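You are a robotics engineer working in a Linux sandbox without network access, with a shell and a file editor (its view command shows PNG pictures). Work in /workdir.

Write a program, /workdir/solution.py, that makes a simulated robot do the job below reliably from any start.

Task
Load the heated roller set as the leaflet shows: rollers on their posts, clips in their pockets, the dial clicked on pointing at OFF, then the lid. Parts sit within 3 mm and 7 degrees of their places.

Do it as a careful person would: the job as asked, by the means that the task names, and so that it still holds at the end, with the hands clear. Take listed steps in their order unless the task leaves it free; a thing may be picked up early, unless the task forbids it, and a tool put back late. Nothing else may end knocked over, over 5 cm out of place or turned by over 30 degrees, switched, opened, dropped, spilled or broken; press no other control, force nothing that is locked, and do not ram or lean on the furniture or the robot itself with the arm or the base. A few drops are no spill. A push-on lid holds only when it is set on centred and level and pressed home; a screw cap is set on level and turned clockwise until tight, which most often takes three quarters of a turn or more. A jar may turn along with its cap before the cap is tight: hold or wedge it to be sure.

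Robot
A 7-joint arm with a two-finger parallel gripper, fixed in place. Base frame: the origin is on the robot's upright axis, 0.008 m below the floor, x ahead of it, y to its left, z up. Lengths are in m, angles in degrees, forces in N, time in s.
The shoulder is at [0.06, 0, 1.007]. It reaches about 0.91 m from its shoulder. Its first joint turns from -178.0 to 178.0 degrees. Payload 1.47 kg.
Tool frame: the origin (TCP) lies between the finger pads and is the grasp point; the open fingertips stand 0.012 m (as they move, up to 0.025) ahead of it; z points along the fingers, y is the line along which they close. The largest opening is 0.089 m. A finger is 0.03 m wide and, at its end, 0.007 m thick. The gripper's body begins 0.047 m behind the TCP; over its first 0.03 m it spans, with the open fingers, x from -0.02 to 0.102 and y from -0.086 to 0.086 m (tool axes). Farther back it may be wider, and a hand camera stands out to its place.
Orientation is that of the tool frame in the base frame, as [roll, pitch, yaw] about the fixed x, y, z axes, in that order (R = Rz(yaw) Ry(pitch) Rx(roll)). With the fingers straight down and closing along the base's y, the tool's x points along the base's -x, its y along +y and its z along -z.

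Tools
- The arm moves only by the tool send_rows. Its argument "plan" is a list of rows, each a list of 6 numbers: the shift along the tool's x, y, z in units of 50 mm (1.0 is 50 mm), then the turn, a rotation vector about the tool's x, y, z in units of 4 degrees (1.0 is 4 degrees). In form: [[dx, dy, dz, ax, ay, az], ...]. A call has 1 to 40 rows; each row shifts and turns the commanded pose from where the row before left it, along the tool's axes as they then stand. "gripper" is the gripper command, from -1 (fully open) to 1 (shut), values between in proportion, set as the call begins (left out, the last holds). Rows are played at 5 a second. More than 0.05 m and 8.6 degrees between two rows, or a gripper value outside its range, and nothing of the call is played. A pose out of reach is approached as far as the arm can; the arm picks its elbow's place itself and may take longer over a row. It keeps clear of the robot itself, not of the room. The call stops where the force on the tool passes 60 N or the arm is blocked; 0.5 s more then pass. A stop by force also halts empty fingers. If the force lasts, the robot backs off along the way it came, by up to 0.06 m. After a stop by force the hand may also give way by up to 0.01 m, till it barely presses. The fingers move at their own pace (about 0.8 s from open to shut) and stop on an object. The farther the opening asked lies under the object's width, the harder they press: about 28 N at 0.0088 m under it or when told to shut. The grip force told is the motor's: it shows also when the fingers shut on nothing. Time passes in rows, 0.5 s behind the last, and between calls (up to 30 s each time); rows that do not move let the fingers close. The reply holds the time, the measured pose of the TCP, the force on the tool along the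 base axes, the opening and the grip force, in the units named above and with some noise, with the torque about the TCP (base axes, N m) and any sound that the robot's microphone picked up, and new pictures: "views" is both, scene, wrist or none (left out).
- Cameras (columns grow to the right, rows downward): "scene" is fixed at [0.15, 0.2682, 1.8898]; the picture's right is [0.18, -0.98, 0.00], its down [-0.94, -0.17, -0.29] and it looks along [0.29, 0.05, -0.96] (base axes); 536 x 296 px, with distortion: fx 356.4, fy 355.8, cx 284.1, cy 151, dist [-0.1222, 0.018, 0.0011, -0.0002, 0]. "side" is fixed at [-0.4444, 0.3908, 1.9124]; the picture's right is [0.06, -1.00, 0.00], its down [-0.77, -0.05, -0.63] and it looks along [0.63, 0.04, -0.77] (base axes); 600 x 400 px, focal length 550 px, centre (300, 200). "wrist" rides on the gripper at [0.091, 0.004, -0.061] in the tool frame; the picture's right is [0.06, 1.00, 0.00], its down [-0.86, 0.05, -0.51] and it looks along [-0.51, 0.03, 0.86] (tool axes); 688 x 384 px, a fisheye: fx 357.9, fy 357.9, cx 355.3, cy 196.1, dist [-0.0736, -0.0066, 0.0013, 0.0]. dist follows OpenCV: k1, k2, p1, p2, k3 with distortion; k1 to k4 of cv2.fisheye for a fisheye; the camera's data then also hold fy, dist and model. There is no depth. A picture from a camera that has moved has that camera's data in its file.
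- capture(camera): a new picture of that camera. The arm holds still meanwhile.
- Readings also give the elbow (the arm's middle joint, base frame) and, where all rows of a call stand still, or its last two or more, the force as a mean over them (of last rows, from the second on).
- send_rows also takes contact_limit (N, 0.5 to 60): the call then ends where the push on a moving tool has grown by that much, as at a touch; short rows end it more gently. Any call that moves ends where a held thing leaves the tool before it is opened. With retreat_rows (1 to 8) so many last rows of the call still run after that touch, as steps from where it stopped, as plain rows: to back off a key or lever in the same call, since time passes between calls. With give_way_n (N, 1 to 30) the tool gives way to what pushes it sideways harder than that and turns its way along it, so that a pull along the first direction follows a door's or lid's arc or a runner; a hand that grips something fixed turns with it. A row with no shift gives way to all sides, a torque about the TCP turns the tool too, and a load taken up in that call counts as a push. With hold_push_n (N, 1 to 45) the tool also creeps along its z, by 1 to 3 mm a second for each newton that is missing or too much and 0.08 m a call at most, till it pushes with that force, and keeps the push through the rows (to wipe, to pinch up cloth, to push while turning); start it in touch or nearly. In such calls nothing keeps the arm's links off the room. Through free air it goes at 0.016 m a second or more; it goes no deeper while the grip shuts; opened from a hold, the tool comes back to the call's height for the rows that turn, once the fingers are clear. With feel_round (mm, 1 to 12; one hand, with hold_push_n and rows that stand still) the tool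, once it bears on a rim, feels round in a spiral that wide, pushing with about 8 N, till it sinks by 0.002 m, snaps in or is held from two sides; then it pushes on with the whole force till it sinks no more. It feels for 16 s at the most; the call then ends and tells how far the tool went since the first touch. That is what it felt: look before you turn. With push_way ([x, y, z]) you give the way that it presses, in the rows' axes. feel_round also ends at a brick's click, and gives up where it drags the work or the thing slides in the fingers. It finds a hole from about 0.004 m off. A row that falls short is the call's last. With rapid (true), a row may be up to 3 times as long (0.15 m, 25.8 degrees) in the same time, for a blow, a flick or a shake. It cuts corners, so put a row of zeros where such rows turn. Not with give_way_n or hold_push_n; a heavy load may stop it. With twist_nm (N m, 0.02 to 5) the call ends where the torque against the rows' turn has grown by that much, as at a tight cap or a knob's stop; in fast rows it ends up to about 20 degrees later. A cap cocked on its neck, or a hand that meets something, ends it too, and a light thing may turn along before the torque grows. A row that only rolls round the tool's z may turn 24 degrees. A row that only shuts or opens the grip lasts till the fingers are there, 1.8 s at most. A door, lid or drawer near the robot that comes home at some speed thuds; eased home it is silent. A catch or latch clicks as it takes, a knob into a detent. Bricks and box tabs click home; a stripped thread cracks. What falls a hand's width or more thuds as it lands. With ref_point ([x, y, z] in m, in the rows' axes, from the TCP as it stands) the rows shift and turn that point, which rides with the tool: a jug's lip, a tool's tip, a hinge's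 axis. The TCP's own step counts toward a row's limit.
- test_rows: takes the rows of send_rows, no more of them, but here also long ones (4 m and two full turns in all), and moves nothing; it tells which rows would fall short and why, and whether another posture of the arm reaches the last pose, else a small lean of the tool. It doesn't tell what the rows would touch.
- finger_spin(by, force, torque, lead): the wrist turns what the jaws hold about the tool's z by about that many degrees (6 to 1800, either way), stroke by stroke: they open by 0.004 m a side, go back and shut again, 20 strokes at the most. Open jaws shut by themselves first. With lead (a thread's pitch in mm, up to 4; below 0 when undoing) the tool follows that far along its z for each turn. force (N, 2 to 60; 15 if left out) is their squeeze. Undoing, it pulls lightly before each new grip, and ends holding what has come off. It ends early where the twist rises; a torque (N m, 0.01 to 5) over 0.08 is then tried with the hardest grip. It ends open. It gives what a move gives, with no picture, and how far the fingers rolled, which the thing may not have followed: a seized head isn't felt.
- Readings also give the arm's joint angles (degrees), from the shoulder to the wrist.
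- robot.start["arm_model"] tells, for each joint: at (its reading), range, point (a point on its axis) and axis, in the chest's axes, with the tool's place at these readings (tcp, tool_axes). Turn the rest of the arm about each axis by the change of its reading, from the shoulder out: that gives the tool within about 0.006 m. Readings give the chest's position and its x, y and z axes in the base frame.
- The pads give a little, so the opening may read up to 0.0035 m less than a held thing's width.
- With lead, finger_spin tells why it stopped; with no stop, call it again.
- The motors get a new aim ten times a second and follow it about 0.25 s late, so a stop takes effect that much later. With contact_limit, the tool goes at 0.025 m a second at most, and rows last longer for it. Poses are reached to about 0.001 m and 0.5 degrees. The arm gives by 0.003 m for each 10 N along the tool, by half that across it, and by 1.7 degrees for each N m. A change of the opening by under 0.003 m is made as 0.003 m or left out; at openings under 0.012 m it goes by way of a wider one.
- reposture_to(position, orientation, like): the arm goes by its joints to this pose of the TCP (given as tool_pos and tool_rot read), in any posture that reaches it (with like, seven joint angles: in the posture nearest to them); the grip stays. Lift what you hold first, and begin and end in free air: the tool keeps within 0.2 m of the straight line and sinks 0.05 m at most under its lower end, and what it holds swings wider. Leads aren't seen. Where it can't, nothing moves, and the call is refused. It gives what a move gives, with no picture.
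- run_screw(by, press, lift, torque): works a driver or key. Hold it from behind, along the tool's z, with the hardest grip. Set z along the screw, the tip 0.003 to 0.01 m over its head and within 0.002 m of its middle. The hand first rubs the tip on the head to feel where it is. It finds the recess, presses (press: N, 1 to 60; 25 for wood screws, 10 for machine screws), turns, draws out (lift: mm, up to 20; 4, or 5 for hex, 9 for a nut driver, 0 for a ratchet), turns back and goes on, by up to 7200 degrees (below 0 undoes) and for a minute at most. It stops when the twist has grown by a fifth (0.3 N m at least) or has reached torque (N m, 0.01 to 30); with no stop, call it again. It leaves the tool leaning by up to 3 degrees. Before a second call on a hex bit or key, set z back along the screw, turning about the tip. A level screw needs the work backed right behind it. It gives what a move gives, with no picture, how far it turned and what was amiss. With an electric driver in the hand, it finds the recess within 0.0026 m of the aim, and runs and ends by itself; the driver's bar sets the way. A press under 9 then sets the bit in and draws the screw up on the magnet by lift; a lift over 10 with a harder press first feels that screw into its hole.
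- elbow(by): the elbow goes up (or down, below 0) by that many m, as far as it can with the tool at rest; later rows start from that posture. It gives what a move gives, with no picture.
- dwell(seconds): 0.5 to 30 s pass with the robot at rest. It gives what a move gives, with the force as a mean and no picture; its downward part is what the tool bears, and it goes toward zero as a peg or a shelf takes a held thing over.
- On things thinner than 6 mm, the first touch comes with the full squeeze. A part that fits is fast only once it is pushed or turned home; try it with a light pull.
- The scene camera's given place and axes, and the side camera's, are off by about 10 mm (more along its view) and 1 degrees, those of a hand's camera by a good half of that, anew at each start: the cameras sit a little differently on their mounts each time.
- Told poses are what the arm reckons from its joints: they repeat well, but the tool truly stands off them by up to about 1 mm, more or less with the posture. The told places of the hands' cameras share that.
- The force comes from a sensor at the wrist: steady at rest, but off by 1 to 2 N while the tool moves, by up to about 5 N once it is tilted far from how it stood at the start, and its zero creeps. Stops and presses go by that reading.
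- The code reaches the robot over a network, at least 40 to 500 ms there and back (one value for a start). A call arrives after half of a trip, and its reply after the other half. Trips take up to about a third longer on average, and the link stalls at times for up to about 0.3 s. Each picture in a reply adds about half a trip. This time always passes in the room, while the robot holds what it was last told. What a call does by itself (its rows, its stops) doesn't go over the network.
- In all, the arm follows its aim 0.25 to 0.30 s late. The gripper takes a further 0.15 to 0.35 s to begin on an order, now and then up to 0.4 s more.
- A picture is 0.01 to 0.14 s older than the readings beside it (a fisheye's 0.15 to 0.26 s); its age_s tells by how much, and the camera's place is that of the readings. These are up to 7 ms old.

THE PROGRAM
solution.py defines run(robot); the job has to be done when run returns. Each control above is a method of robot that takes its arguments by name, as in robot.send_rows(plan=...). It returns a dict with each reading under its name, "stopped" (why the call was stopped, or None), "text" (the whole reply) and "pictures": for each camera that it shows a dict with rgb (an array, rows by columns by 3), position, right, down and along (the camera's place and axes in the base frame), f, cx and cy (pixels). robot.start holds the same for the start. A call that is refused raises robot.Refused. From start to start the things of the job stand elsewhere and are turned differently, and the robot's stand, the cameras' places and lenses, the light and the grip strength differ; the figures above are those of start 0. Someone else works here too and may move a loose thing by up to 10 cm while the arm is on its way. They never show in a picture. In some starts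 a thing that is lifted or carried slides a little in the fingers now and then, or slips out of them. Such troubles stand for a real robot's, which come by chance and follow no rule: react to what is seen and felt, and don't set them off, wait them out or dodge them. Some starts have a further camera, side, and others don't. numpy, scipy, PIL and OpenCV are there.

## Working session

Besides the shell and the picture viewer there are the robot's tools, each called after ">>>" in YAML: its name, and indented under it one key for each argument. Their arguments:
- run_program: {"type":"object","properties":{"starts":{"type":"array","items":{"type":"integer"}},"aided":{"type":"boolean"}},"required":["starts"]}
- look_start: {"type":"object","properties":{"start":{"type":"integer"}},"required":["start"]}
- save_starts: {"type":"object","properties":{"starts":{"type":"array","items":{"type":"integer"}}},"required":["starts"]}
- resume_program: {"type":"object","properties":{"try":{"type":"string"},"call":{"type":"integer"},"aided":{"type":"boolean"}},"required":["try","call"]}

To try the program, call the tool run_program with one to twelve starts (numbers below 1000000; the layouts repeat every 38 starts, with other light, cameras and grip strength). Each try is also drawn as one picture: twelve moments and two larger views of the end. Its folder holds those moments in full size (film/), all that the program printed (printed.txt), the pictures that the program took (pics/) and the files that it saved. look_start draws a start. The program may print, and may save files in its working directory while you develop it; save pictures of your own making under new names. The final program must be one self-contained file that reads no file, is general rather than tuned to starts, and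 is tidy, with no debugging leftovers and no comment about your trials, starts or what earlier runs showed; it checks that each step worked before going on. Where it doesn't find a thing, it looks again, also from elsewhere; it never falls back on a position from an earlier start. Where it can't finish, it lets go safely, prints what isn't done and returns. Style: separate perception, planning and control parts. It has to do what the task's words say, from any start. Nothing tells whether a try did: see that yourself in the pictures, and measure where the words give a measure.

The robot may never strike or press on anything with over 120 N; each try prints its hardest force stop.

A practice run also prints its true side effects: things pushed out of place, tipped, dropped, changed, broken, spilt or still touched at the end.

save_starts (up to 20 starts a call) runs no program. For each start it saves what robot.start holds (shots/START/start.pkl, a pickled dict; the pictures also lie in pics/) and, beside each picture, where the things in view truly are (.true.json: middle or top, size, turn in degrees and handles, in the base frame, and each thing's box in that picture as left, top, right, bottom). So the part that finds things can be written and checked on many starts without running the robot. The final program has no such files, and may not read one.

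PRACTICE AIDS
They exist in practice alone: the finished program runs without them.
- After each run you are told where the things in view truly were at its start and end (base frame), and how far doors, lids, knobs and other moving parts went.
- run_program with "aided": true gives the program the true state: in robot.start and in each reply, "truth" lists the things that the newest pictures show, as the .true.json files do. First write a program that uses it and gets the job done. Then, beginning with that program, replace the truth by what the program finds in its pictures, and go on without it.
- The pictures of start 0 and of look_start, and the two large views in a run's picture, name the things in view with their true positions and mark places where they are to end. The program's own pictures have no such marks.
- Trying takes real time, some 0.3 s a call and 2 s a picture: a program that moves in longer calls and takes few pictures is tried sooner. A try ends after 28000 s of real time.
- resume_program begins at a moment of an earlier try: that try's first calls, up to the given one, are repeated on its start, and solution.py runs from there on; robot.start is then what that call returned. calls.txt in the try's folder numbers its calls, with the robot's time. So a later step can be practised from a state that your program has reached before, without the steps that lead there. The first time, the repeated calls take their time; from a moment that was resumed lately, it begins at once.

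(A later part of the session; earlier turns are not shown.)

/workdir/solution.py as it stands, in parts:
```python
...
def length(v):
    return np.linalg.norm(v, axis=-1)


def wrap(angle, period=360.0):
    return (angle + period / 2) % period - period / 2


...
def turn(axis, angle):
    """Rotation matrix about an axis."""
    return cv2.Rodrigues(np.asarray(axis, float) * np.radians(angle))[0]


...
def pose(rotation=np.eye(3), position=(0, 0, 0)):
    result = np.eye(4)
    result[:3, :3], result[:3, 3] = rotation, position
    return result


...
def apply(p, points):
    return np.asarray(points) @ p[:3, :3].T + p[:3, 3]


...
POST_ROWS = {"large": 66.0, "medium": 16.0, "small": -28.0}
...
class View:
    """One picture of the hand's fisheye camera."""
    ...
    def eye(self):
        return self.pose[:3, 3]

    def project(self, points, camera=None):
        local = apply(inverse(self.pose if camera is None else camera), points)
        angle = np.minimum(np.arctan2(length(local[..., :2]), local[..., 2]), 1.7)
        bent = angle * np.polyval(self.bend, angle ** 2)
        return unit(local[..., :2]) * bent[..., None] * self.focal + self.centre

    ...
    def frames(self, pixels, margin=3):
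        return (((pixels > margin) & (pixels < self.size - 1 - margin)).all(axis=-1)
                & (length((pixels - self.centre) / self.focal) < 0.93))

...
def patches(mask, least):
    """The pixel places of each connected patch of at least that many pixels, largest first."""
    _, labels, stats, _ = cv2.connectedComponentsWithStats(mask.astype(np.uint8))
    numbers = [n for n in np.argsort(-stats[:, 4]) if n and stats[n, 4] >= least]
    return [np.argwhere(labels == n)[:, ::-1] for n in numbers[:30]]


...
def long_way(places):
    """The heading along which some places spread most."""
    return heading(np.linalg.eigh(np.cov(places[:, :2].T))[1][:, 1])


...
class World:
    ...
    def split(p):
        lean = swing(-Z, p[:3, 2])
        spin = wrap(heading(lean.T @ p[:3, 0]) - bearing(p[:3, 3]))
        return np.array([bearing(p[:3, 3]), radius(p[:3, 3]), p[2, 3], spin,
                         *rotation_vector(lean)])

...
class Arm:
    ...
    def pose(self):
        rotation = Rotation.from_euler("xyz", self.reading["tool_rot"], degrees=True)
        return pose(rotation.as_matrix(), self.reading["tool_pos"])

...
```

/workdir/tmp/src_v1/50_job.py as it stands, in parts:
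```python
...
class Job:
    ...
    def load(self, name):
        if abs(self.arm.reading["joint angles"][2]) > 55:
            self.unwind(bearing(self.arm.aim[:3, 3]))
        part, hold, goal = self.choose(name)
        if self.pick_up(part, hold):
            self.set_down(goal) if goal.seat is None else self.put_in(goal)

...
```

View /workdir/tmp/a.png

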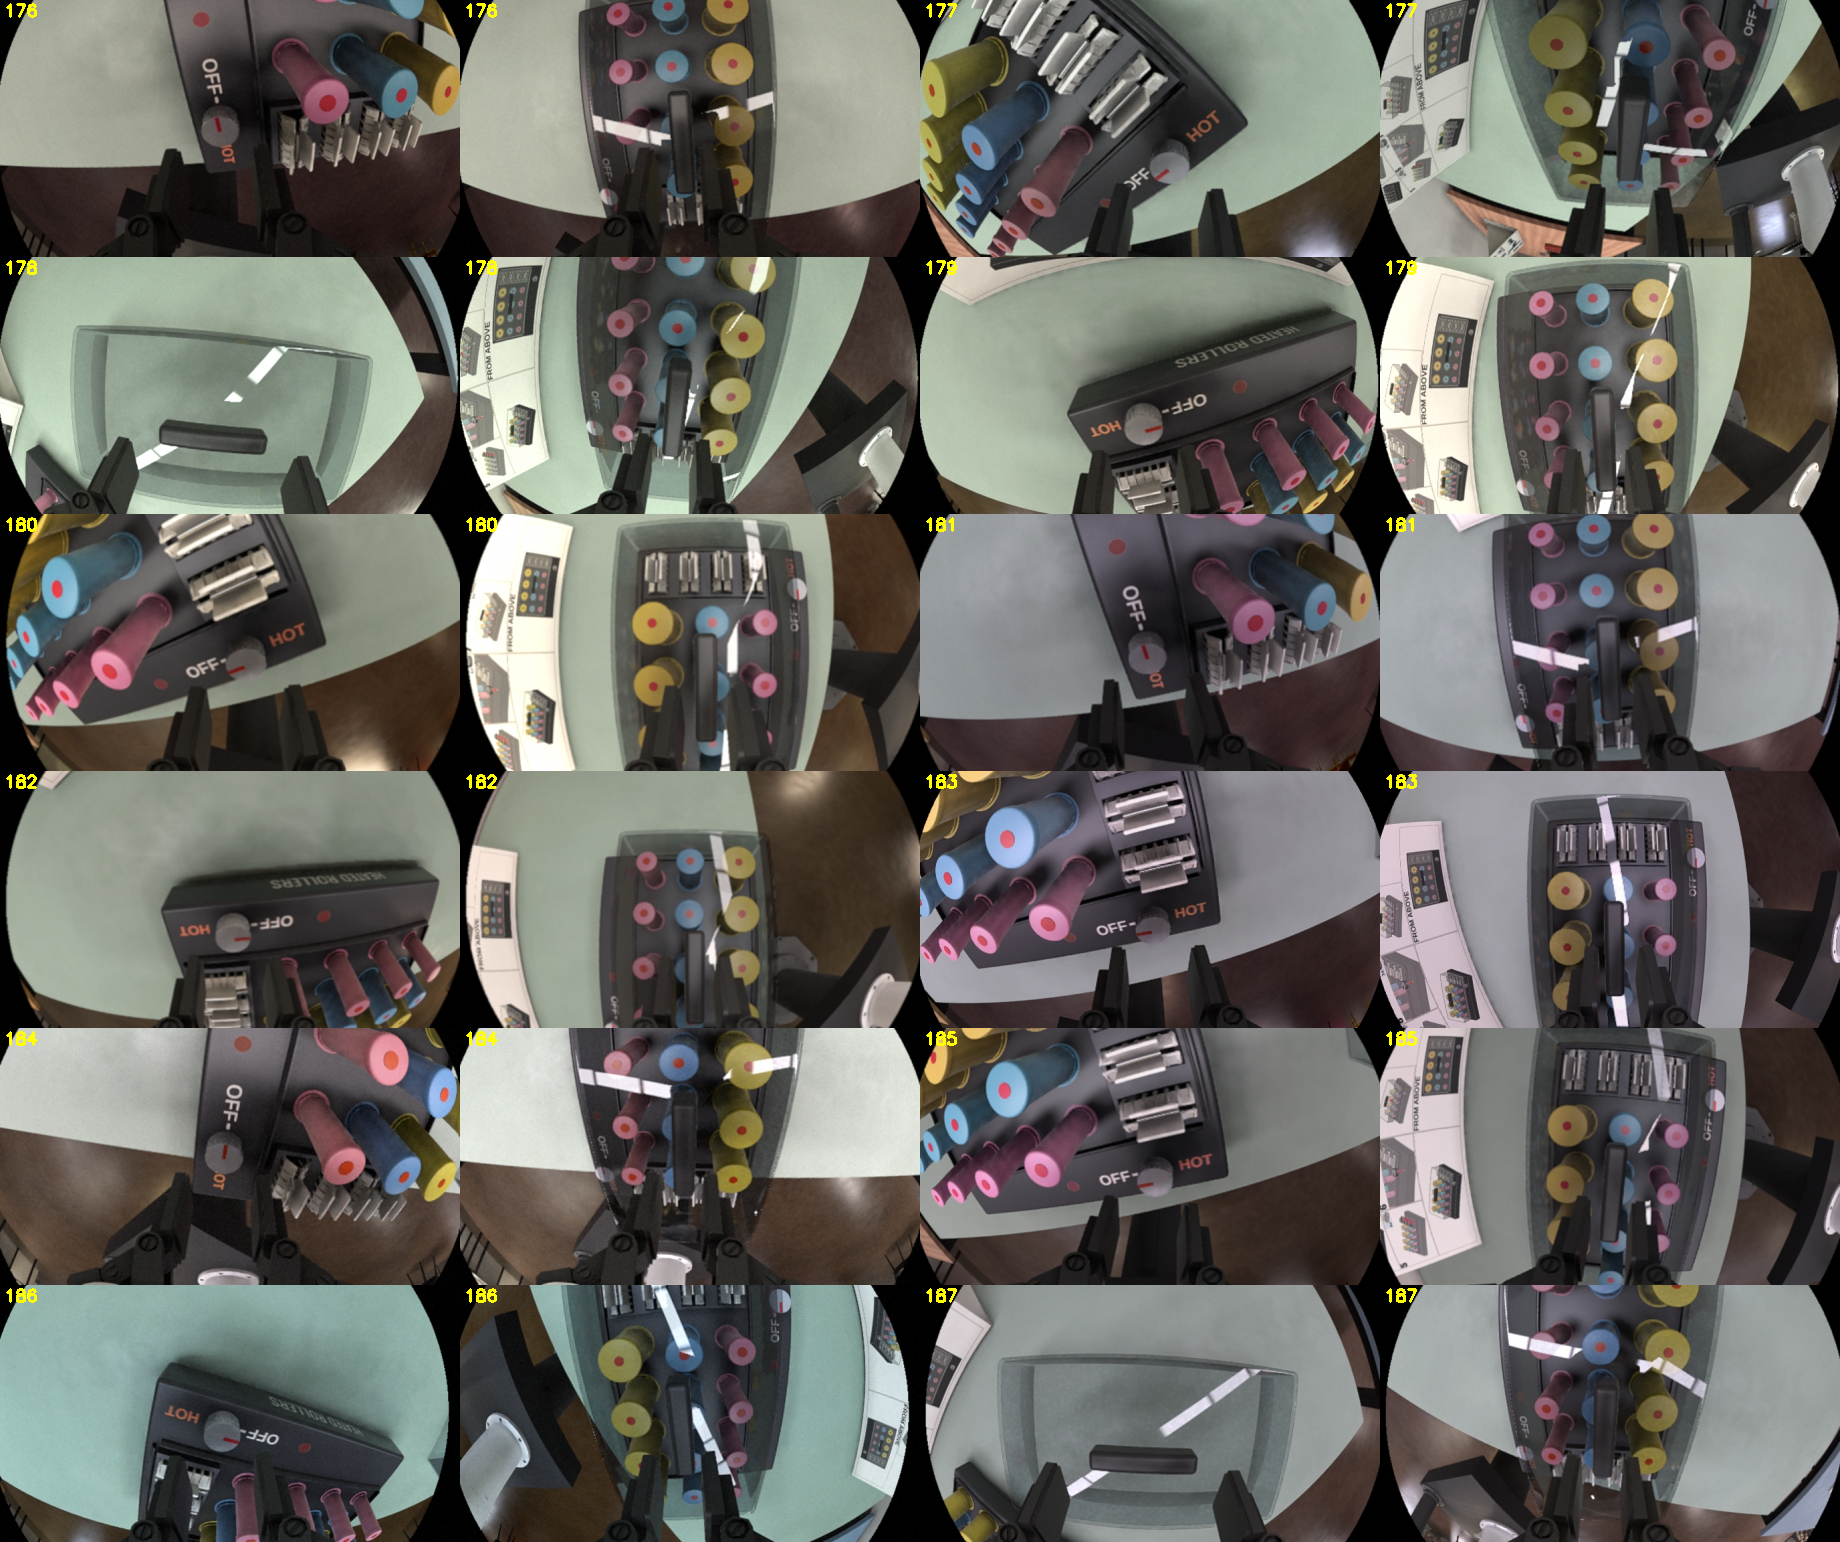

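```bash
cd /workdir && cat > tmp/meas.py <<'EOF'
import sys,glob,os,json,numpy as np,cv2
sys.path.insert(0,'/workdir')
import solution as S
# heater x y z yaw | roller z, clip z | 12 rollers xy | 3 clips x y yaw   (mm, as reported at the end)
D={176:"539 138 790 -145|819 807|536 62 658 147 577 90 618 118 631 185 510 99 591 157 550 128 527 162 608 219 486 133 567 190|477 53 35 460 79 -145 442 105 -145",
177:"419 242 777 -28|807 794|491 277 445 301 400 324 354 348 377 281 467 234 423 258 331 305 402 220 312 267 357 244 448 196|542 256 153 527 226 152 511 197 152",
178:"523 296 786 140|815 803|524 212 485 244 446 277 563 180 477 313 555 249 516 281 594 216 542 314 621 249 581 282 503 347|463 383 141 421 332 140 442 357 -40",
179:"517 332 775 152|805 792|445 298 536 250 491 274 580 226 467 341 558 293 603 269 513 317 578 330 533 354 488 378 623 306|440 406 -28 425 376 152 410 347 -28",
180:"408 392 785 -36|815 802|441 445 483 415 400 476 359 505 331 467 454 377 372 436 413 407 388 373 307 433 429 343 347 403|510 362 -36 492 335 144 531 388 -36",
181:"482 215 782 -139|812 799|605 237 488 136 527 169 566 203 495 206 456 172 534 240 573 273 429 205 506 272 545 305 468 238|429 120 -139 451 96 -139 386 170 -139",
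182:"405 236 785 142|815 802|448 121 328 215 408 152 369 184 358 253 478 158 438 190 398 222 464 223 385 286 504 192 424 254|342 321 -38 322 295 142 281 244 142",
183:"566 217 787 -61|816 803|618 250 595 294 642 207 570 337 554 271 602 184 577 228 529 314 517 251 541 208 493 295 565 164|674 163 119 617 131 119 645 147 119",
184:"440 253 795 -143|826 813|570 267 483 202 440 169 526 234 539 307 496 274 453 242 410 210 512 343 383 246 469 311 426 278|397 130 37 377 158 37 356 185 -143",
185:"549 -20 776 -85|805 793|616 -62 611 -11 603 90 608 40 568 -66 564 -15 560 36 555 86 522 -18 518 32 514 83 526 -69|593 -119 95 560 -120 95 528 -124 -85",
186:"439 41 783 82|811 799|370 -3 364 -52 377 46 384 95 430 88 416 -9 409 -59 423 40 470 82 457 -15 464 34 450 -64|417 144 82 448 140 -98 480 135 -98",
187:"471 319 780 -112|810 797|512 252 569 393 550 345 530 299 524 411 486 317 505 364 468 270 429 286 485 426 448 332 467 379|497 199 -112 437 225 -112 466 212 -112"}
tiles=[]
for s,t in D.items():
    h,z,r,c=[np.array(p.split(),float) for p in t.split('|')]
    R=S.turn(S.Z,h[3])[:2,:2]; r=(r.reshape(-1,2)-h[:2])@R; c=c.reshape(-1,3); cl=(c[:,:2]-h[:2])@R
    def errs(k):
        er=[min(np.hypot(p[0]-x*k,p[1]-y*k) for x in S.POST_COLUMNS) for p,y in zip(r,np.repeat(list(S.POST_ROWS.values()),4))]
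        return np.array(er),np.array([min(np.hypot(p[0]-S.POCKET_COLUMN*k,p[1]-y*k) for y in S.POCKET_ROWS) for p in cl])
    k=min(np.arange(.9,1.06,.001),key=lambda k:(errs(k)[0]**2).sum()); er,ec=errs(k)
    table=z[0]/1000-(S.DECK+31.5)*k/1000; H=S.pose(S.turn(S.Z,h[3]),(h[0]/1000,h[1]/1000,table))
    fs=sorted(glob.glob(f'runs/032_start{s}/pics/*_wrist.png'),key=lambda f:int(os.path.basename(f).split('_')[0]))[-16:]
    vs=[]
    for f in fs:
        p=json.load(open(f[:-4]+'.json')); p['rgb']=cv2.imread(f)[...,::-1]; vs.append(S.View(p,np.eye(4),0.03,np.eye(4),None))
    top=S.apply(H,np.array([*S.SHAFT,S.DECK+16])*k/1000)
    def rect(v,cx,cy,zz,hx,hy,res):
        g=np.stack(np.meshgrid(cx+np.arange(-hx,hx,res),cy-np.arange(-hy,hy,res)),-1); g=np.insert(g,2,zz,axis=-1)*k/1000
        px=v.project(S.apply(H,g)).astype(np.float32); return cv2.remap(v.rgb,px[...,0],px[...,1],cv2.INTER_CUBIC).clip(0,255)
    i=max(i for i,v in enumerate(vs) if S.length(v.eye-top)<0.155 and v.eye[2]-top[2]<0.125 and v.frames(v.project(top)))
    d=rect(vs[i],*S.SHAFT,S.DECK+16,20,20,.2)
    red=np.log(d[...,0]+12)-np.log(d[...,1]+12); yy,xx=np.mgrid[:200,:200]; ok=np.hypot(xx-80,yy-100)<62
    pts=S.patches((red>(red[ok].max()+np.median(red[ok]))/2)&ok,20)[0]; ang=S.wrap(S.long_way(pts.astype(float)),180)
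    pk=S.apply(H,np.array([(S.POCKET_COLUMN,y,S.DECK+18) for y in S.POCKET_ROWS])*k/1000)
    cand=[v for v in vs[max(0,i-9):i] if v.frames(v.project(pk),25).all() and S.length(v.eye-pk.mean(0))<.3]
    v=min(cand,key=lambda v:S.length(v.project(pk.mean(0))-v.centre)+100*abs(S.length(v.eye-pk.mean(0))-.25)/.1)
    im=np.ascontiguousarray(np.hstack([d,rect(v,S.POCKET_COLUMN,21,S.DECK+12,60,100,1.)])[...,::-1].astype(np.uint8))
    cv2.putText(im,str(s),(3,15),0,.55,(0,255,255),2); tiles.append(im)
    print(s,f'size {k:.3f} rollers max {er.max():.1f} mm, clips max {ec.max():.1f} mm / {np.abs(S.wrap(c[:,2]-h[3],180)).max():.0f} deg, pointer {ang:+.1f} deg')
cv2.imwrite('tmp/a.png',cv2.resize(np.vstack([np.hstack(tiles[i:i+4]) for i in (0,4,8)]),None,fx=1.3,fy=1.3))
EOF
python tmp/meas.py
```

```text
176 size 0.932 rollers max 1.0 mm, clips max 1.5 mm / 0 deg, pointer +0.9 deg
177 size 0.970 rollers max 1.4 mm, clips max 0.8 mm / 1 deg, pointer -1.6 deg
178 size 0.960 rollers max 1.5 mm, clips max 1.6 mm / 1 deg, pointer +0.1 deg
179 size 0.963 rollers max 1.2 mm, clips max 0.7 mm / 0 deg, pointer -0.2 deg
180 size 0.960 rollers max 1.3 mm, clips max 1.8 mm / 0 deg, pointer +1.0 deg
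181 size 0.970 rollers max 1.0 mm, clips max 1.4 mm / 0 deg, pointer -1.6 deg
182 size 0.959 rollers max 1.2 mm, clips max 1.4 mm / 0 deg, pointer +0.0 deg
183 size 0.937 rollers max 0.9 mm, clips max 1.0 mm / 0 deg, pointer +4.1 deg
184 size 1.016 rollers max 0.9 mm, clips max 1.0 mm / 0 deg, pointer -1.0 deg
185 size 0.958 rollers max 1.0 mm, clips max 1.9 mm / 0 deg, pointer -1.7 deg
186 size 0.933 rollers max 1.4 mm, clips max 1.2 mm / 0 deg, pointer -0.3 deg
187 size 0.953 rollers max 0.9 mm, clips max 1.1 mm / 0 deg, pointer -0.3 deg
```

View /workdir/tmp/a.png

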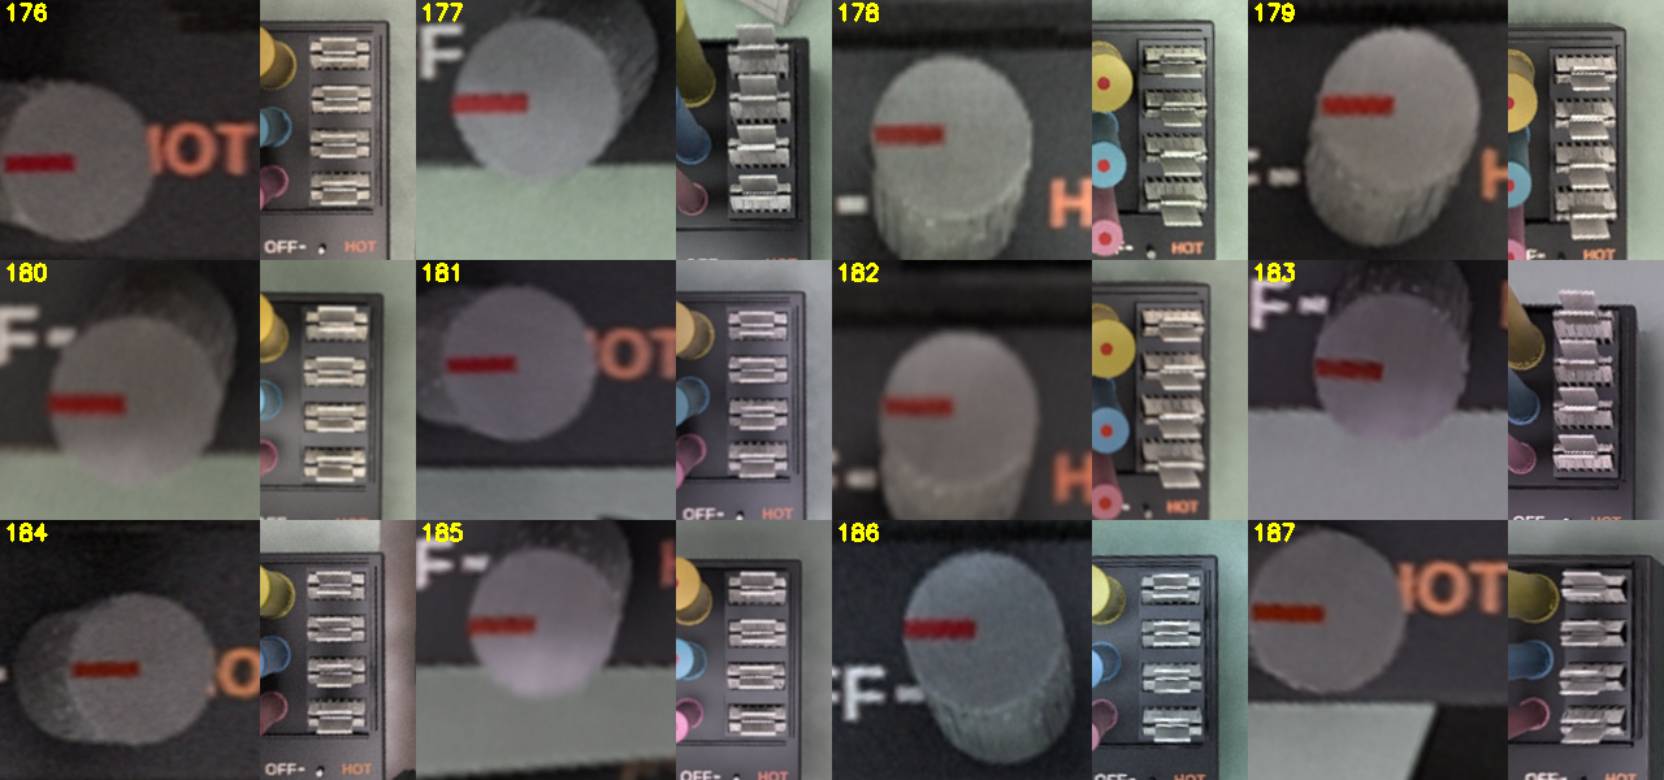

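```bash
cd /workdir && python - <<'EOF'
import glob,os,json,numpy as np,cv2
fs=sorted(glob.glob('runs/032_start180/pics/*_wrist.png'),key=lambda f:int(os.path.basename(f).split('_')[0]))
zs=[json.load(open(f[:-4]+'.json'))['position'][2] for f in fs]
high=[i for i,z in enumerate(zs) if z>1.18 and i>45]
print(len(fs),high)
idx=sorted({j for i in high for j in (i-1,i,i+1)})[:16]
t=[]
for i in idx:
    im=cv2.resize(cv2.imread(fs[i]),(430,240),interpolation=cv2.INTER_AREA); cv2.putText(im,str(i),(4,16),0,.6,(0,255,255),2); t.append(im)
while len(t)%3: t.append(t[0]*0)
cv2.imwrite('tmp/a.png',np.vstack([np.hstack(t[i:i+3]) for i in range(0,len(t),3)]))
EOF
```

```text
90 [56, 74, 78]
```

View /workdir/tmp/a.png

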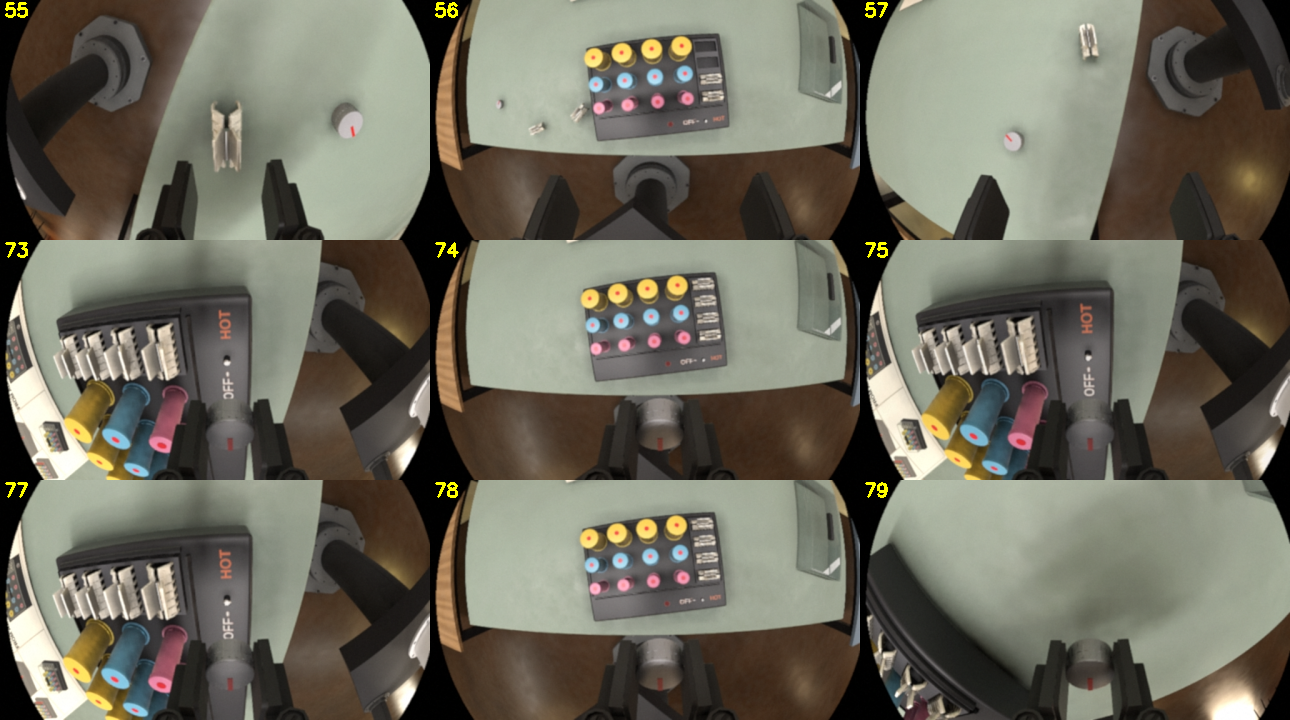

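```bash
cd /workdir && cmp solution.py runs/032_start187/solution.py && python -m py_compile solution.py && echo "solution.py is the tested file" && wc -l solution.py && grep -n "#" solution.py | grep -v "====" | cut -c1-130; cat runs/032_start*/printed.txt | sort | uniq -c
```

```text
solution.py is the tested file
2381 solution.py
30:# Geometry
112:# The model of the set (millimetres at nominal size; the true size is measured in the pictures)
127:# In widths of the leaflet: the section of its leaning board, then the back edge of its foot.
441:# Perception
444:# For each paint: the colour map that shows it, and whether it is lighter (1) or darker (-1)
445:# than other things of the same hue.
1407:# Planning
1486:CRUISE = 0.128  # above the table, clear of everything but the leaflet
1487:LOOKOUT = ARM_FOOT + 0.38  # a height that is clear of the leaflet, too
1488:SWEEP = 108  # how far round to either side a lookout may lie; behind that stands the robot's mast
1817:# Control
1820:# Where a part is tried in turn (mm along and across its seat) when it bears on the rim.
2141:# The job
2144:# Lookouts over the table: degrees from the heater's bearing, and distance from the shoulder.
2277:    # How many steps, and how many setbacks, may pass without one more part being seated.
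     12 Done: the set is loaded and closed.
      2 Setback: the clip part does not lie as it seemed to
      1 Setback: the fingers did not close on the clip part
      2 Setback: the heater is no longer where it was
      1 Setback: the large part does not lie as it seemed to
      1 Setback: the part slipped out of the fingers
```

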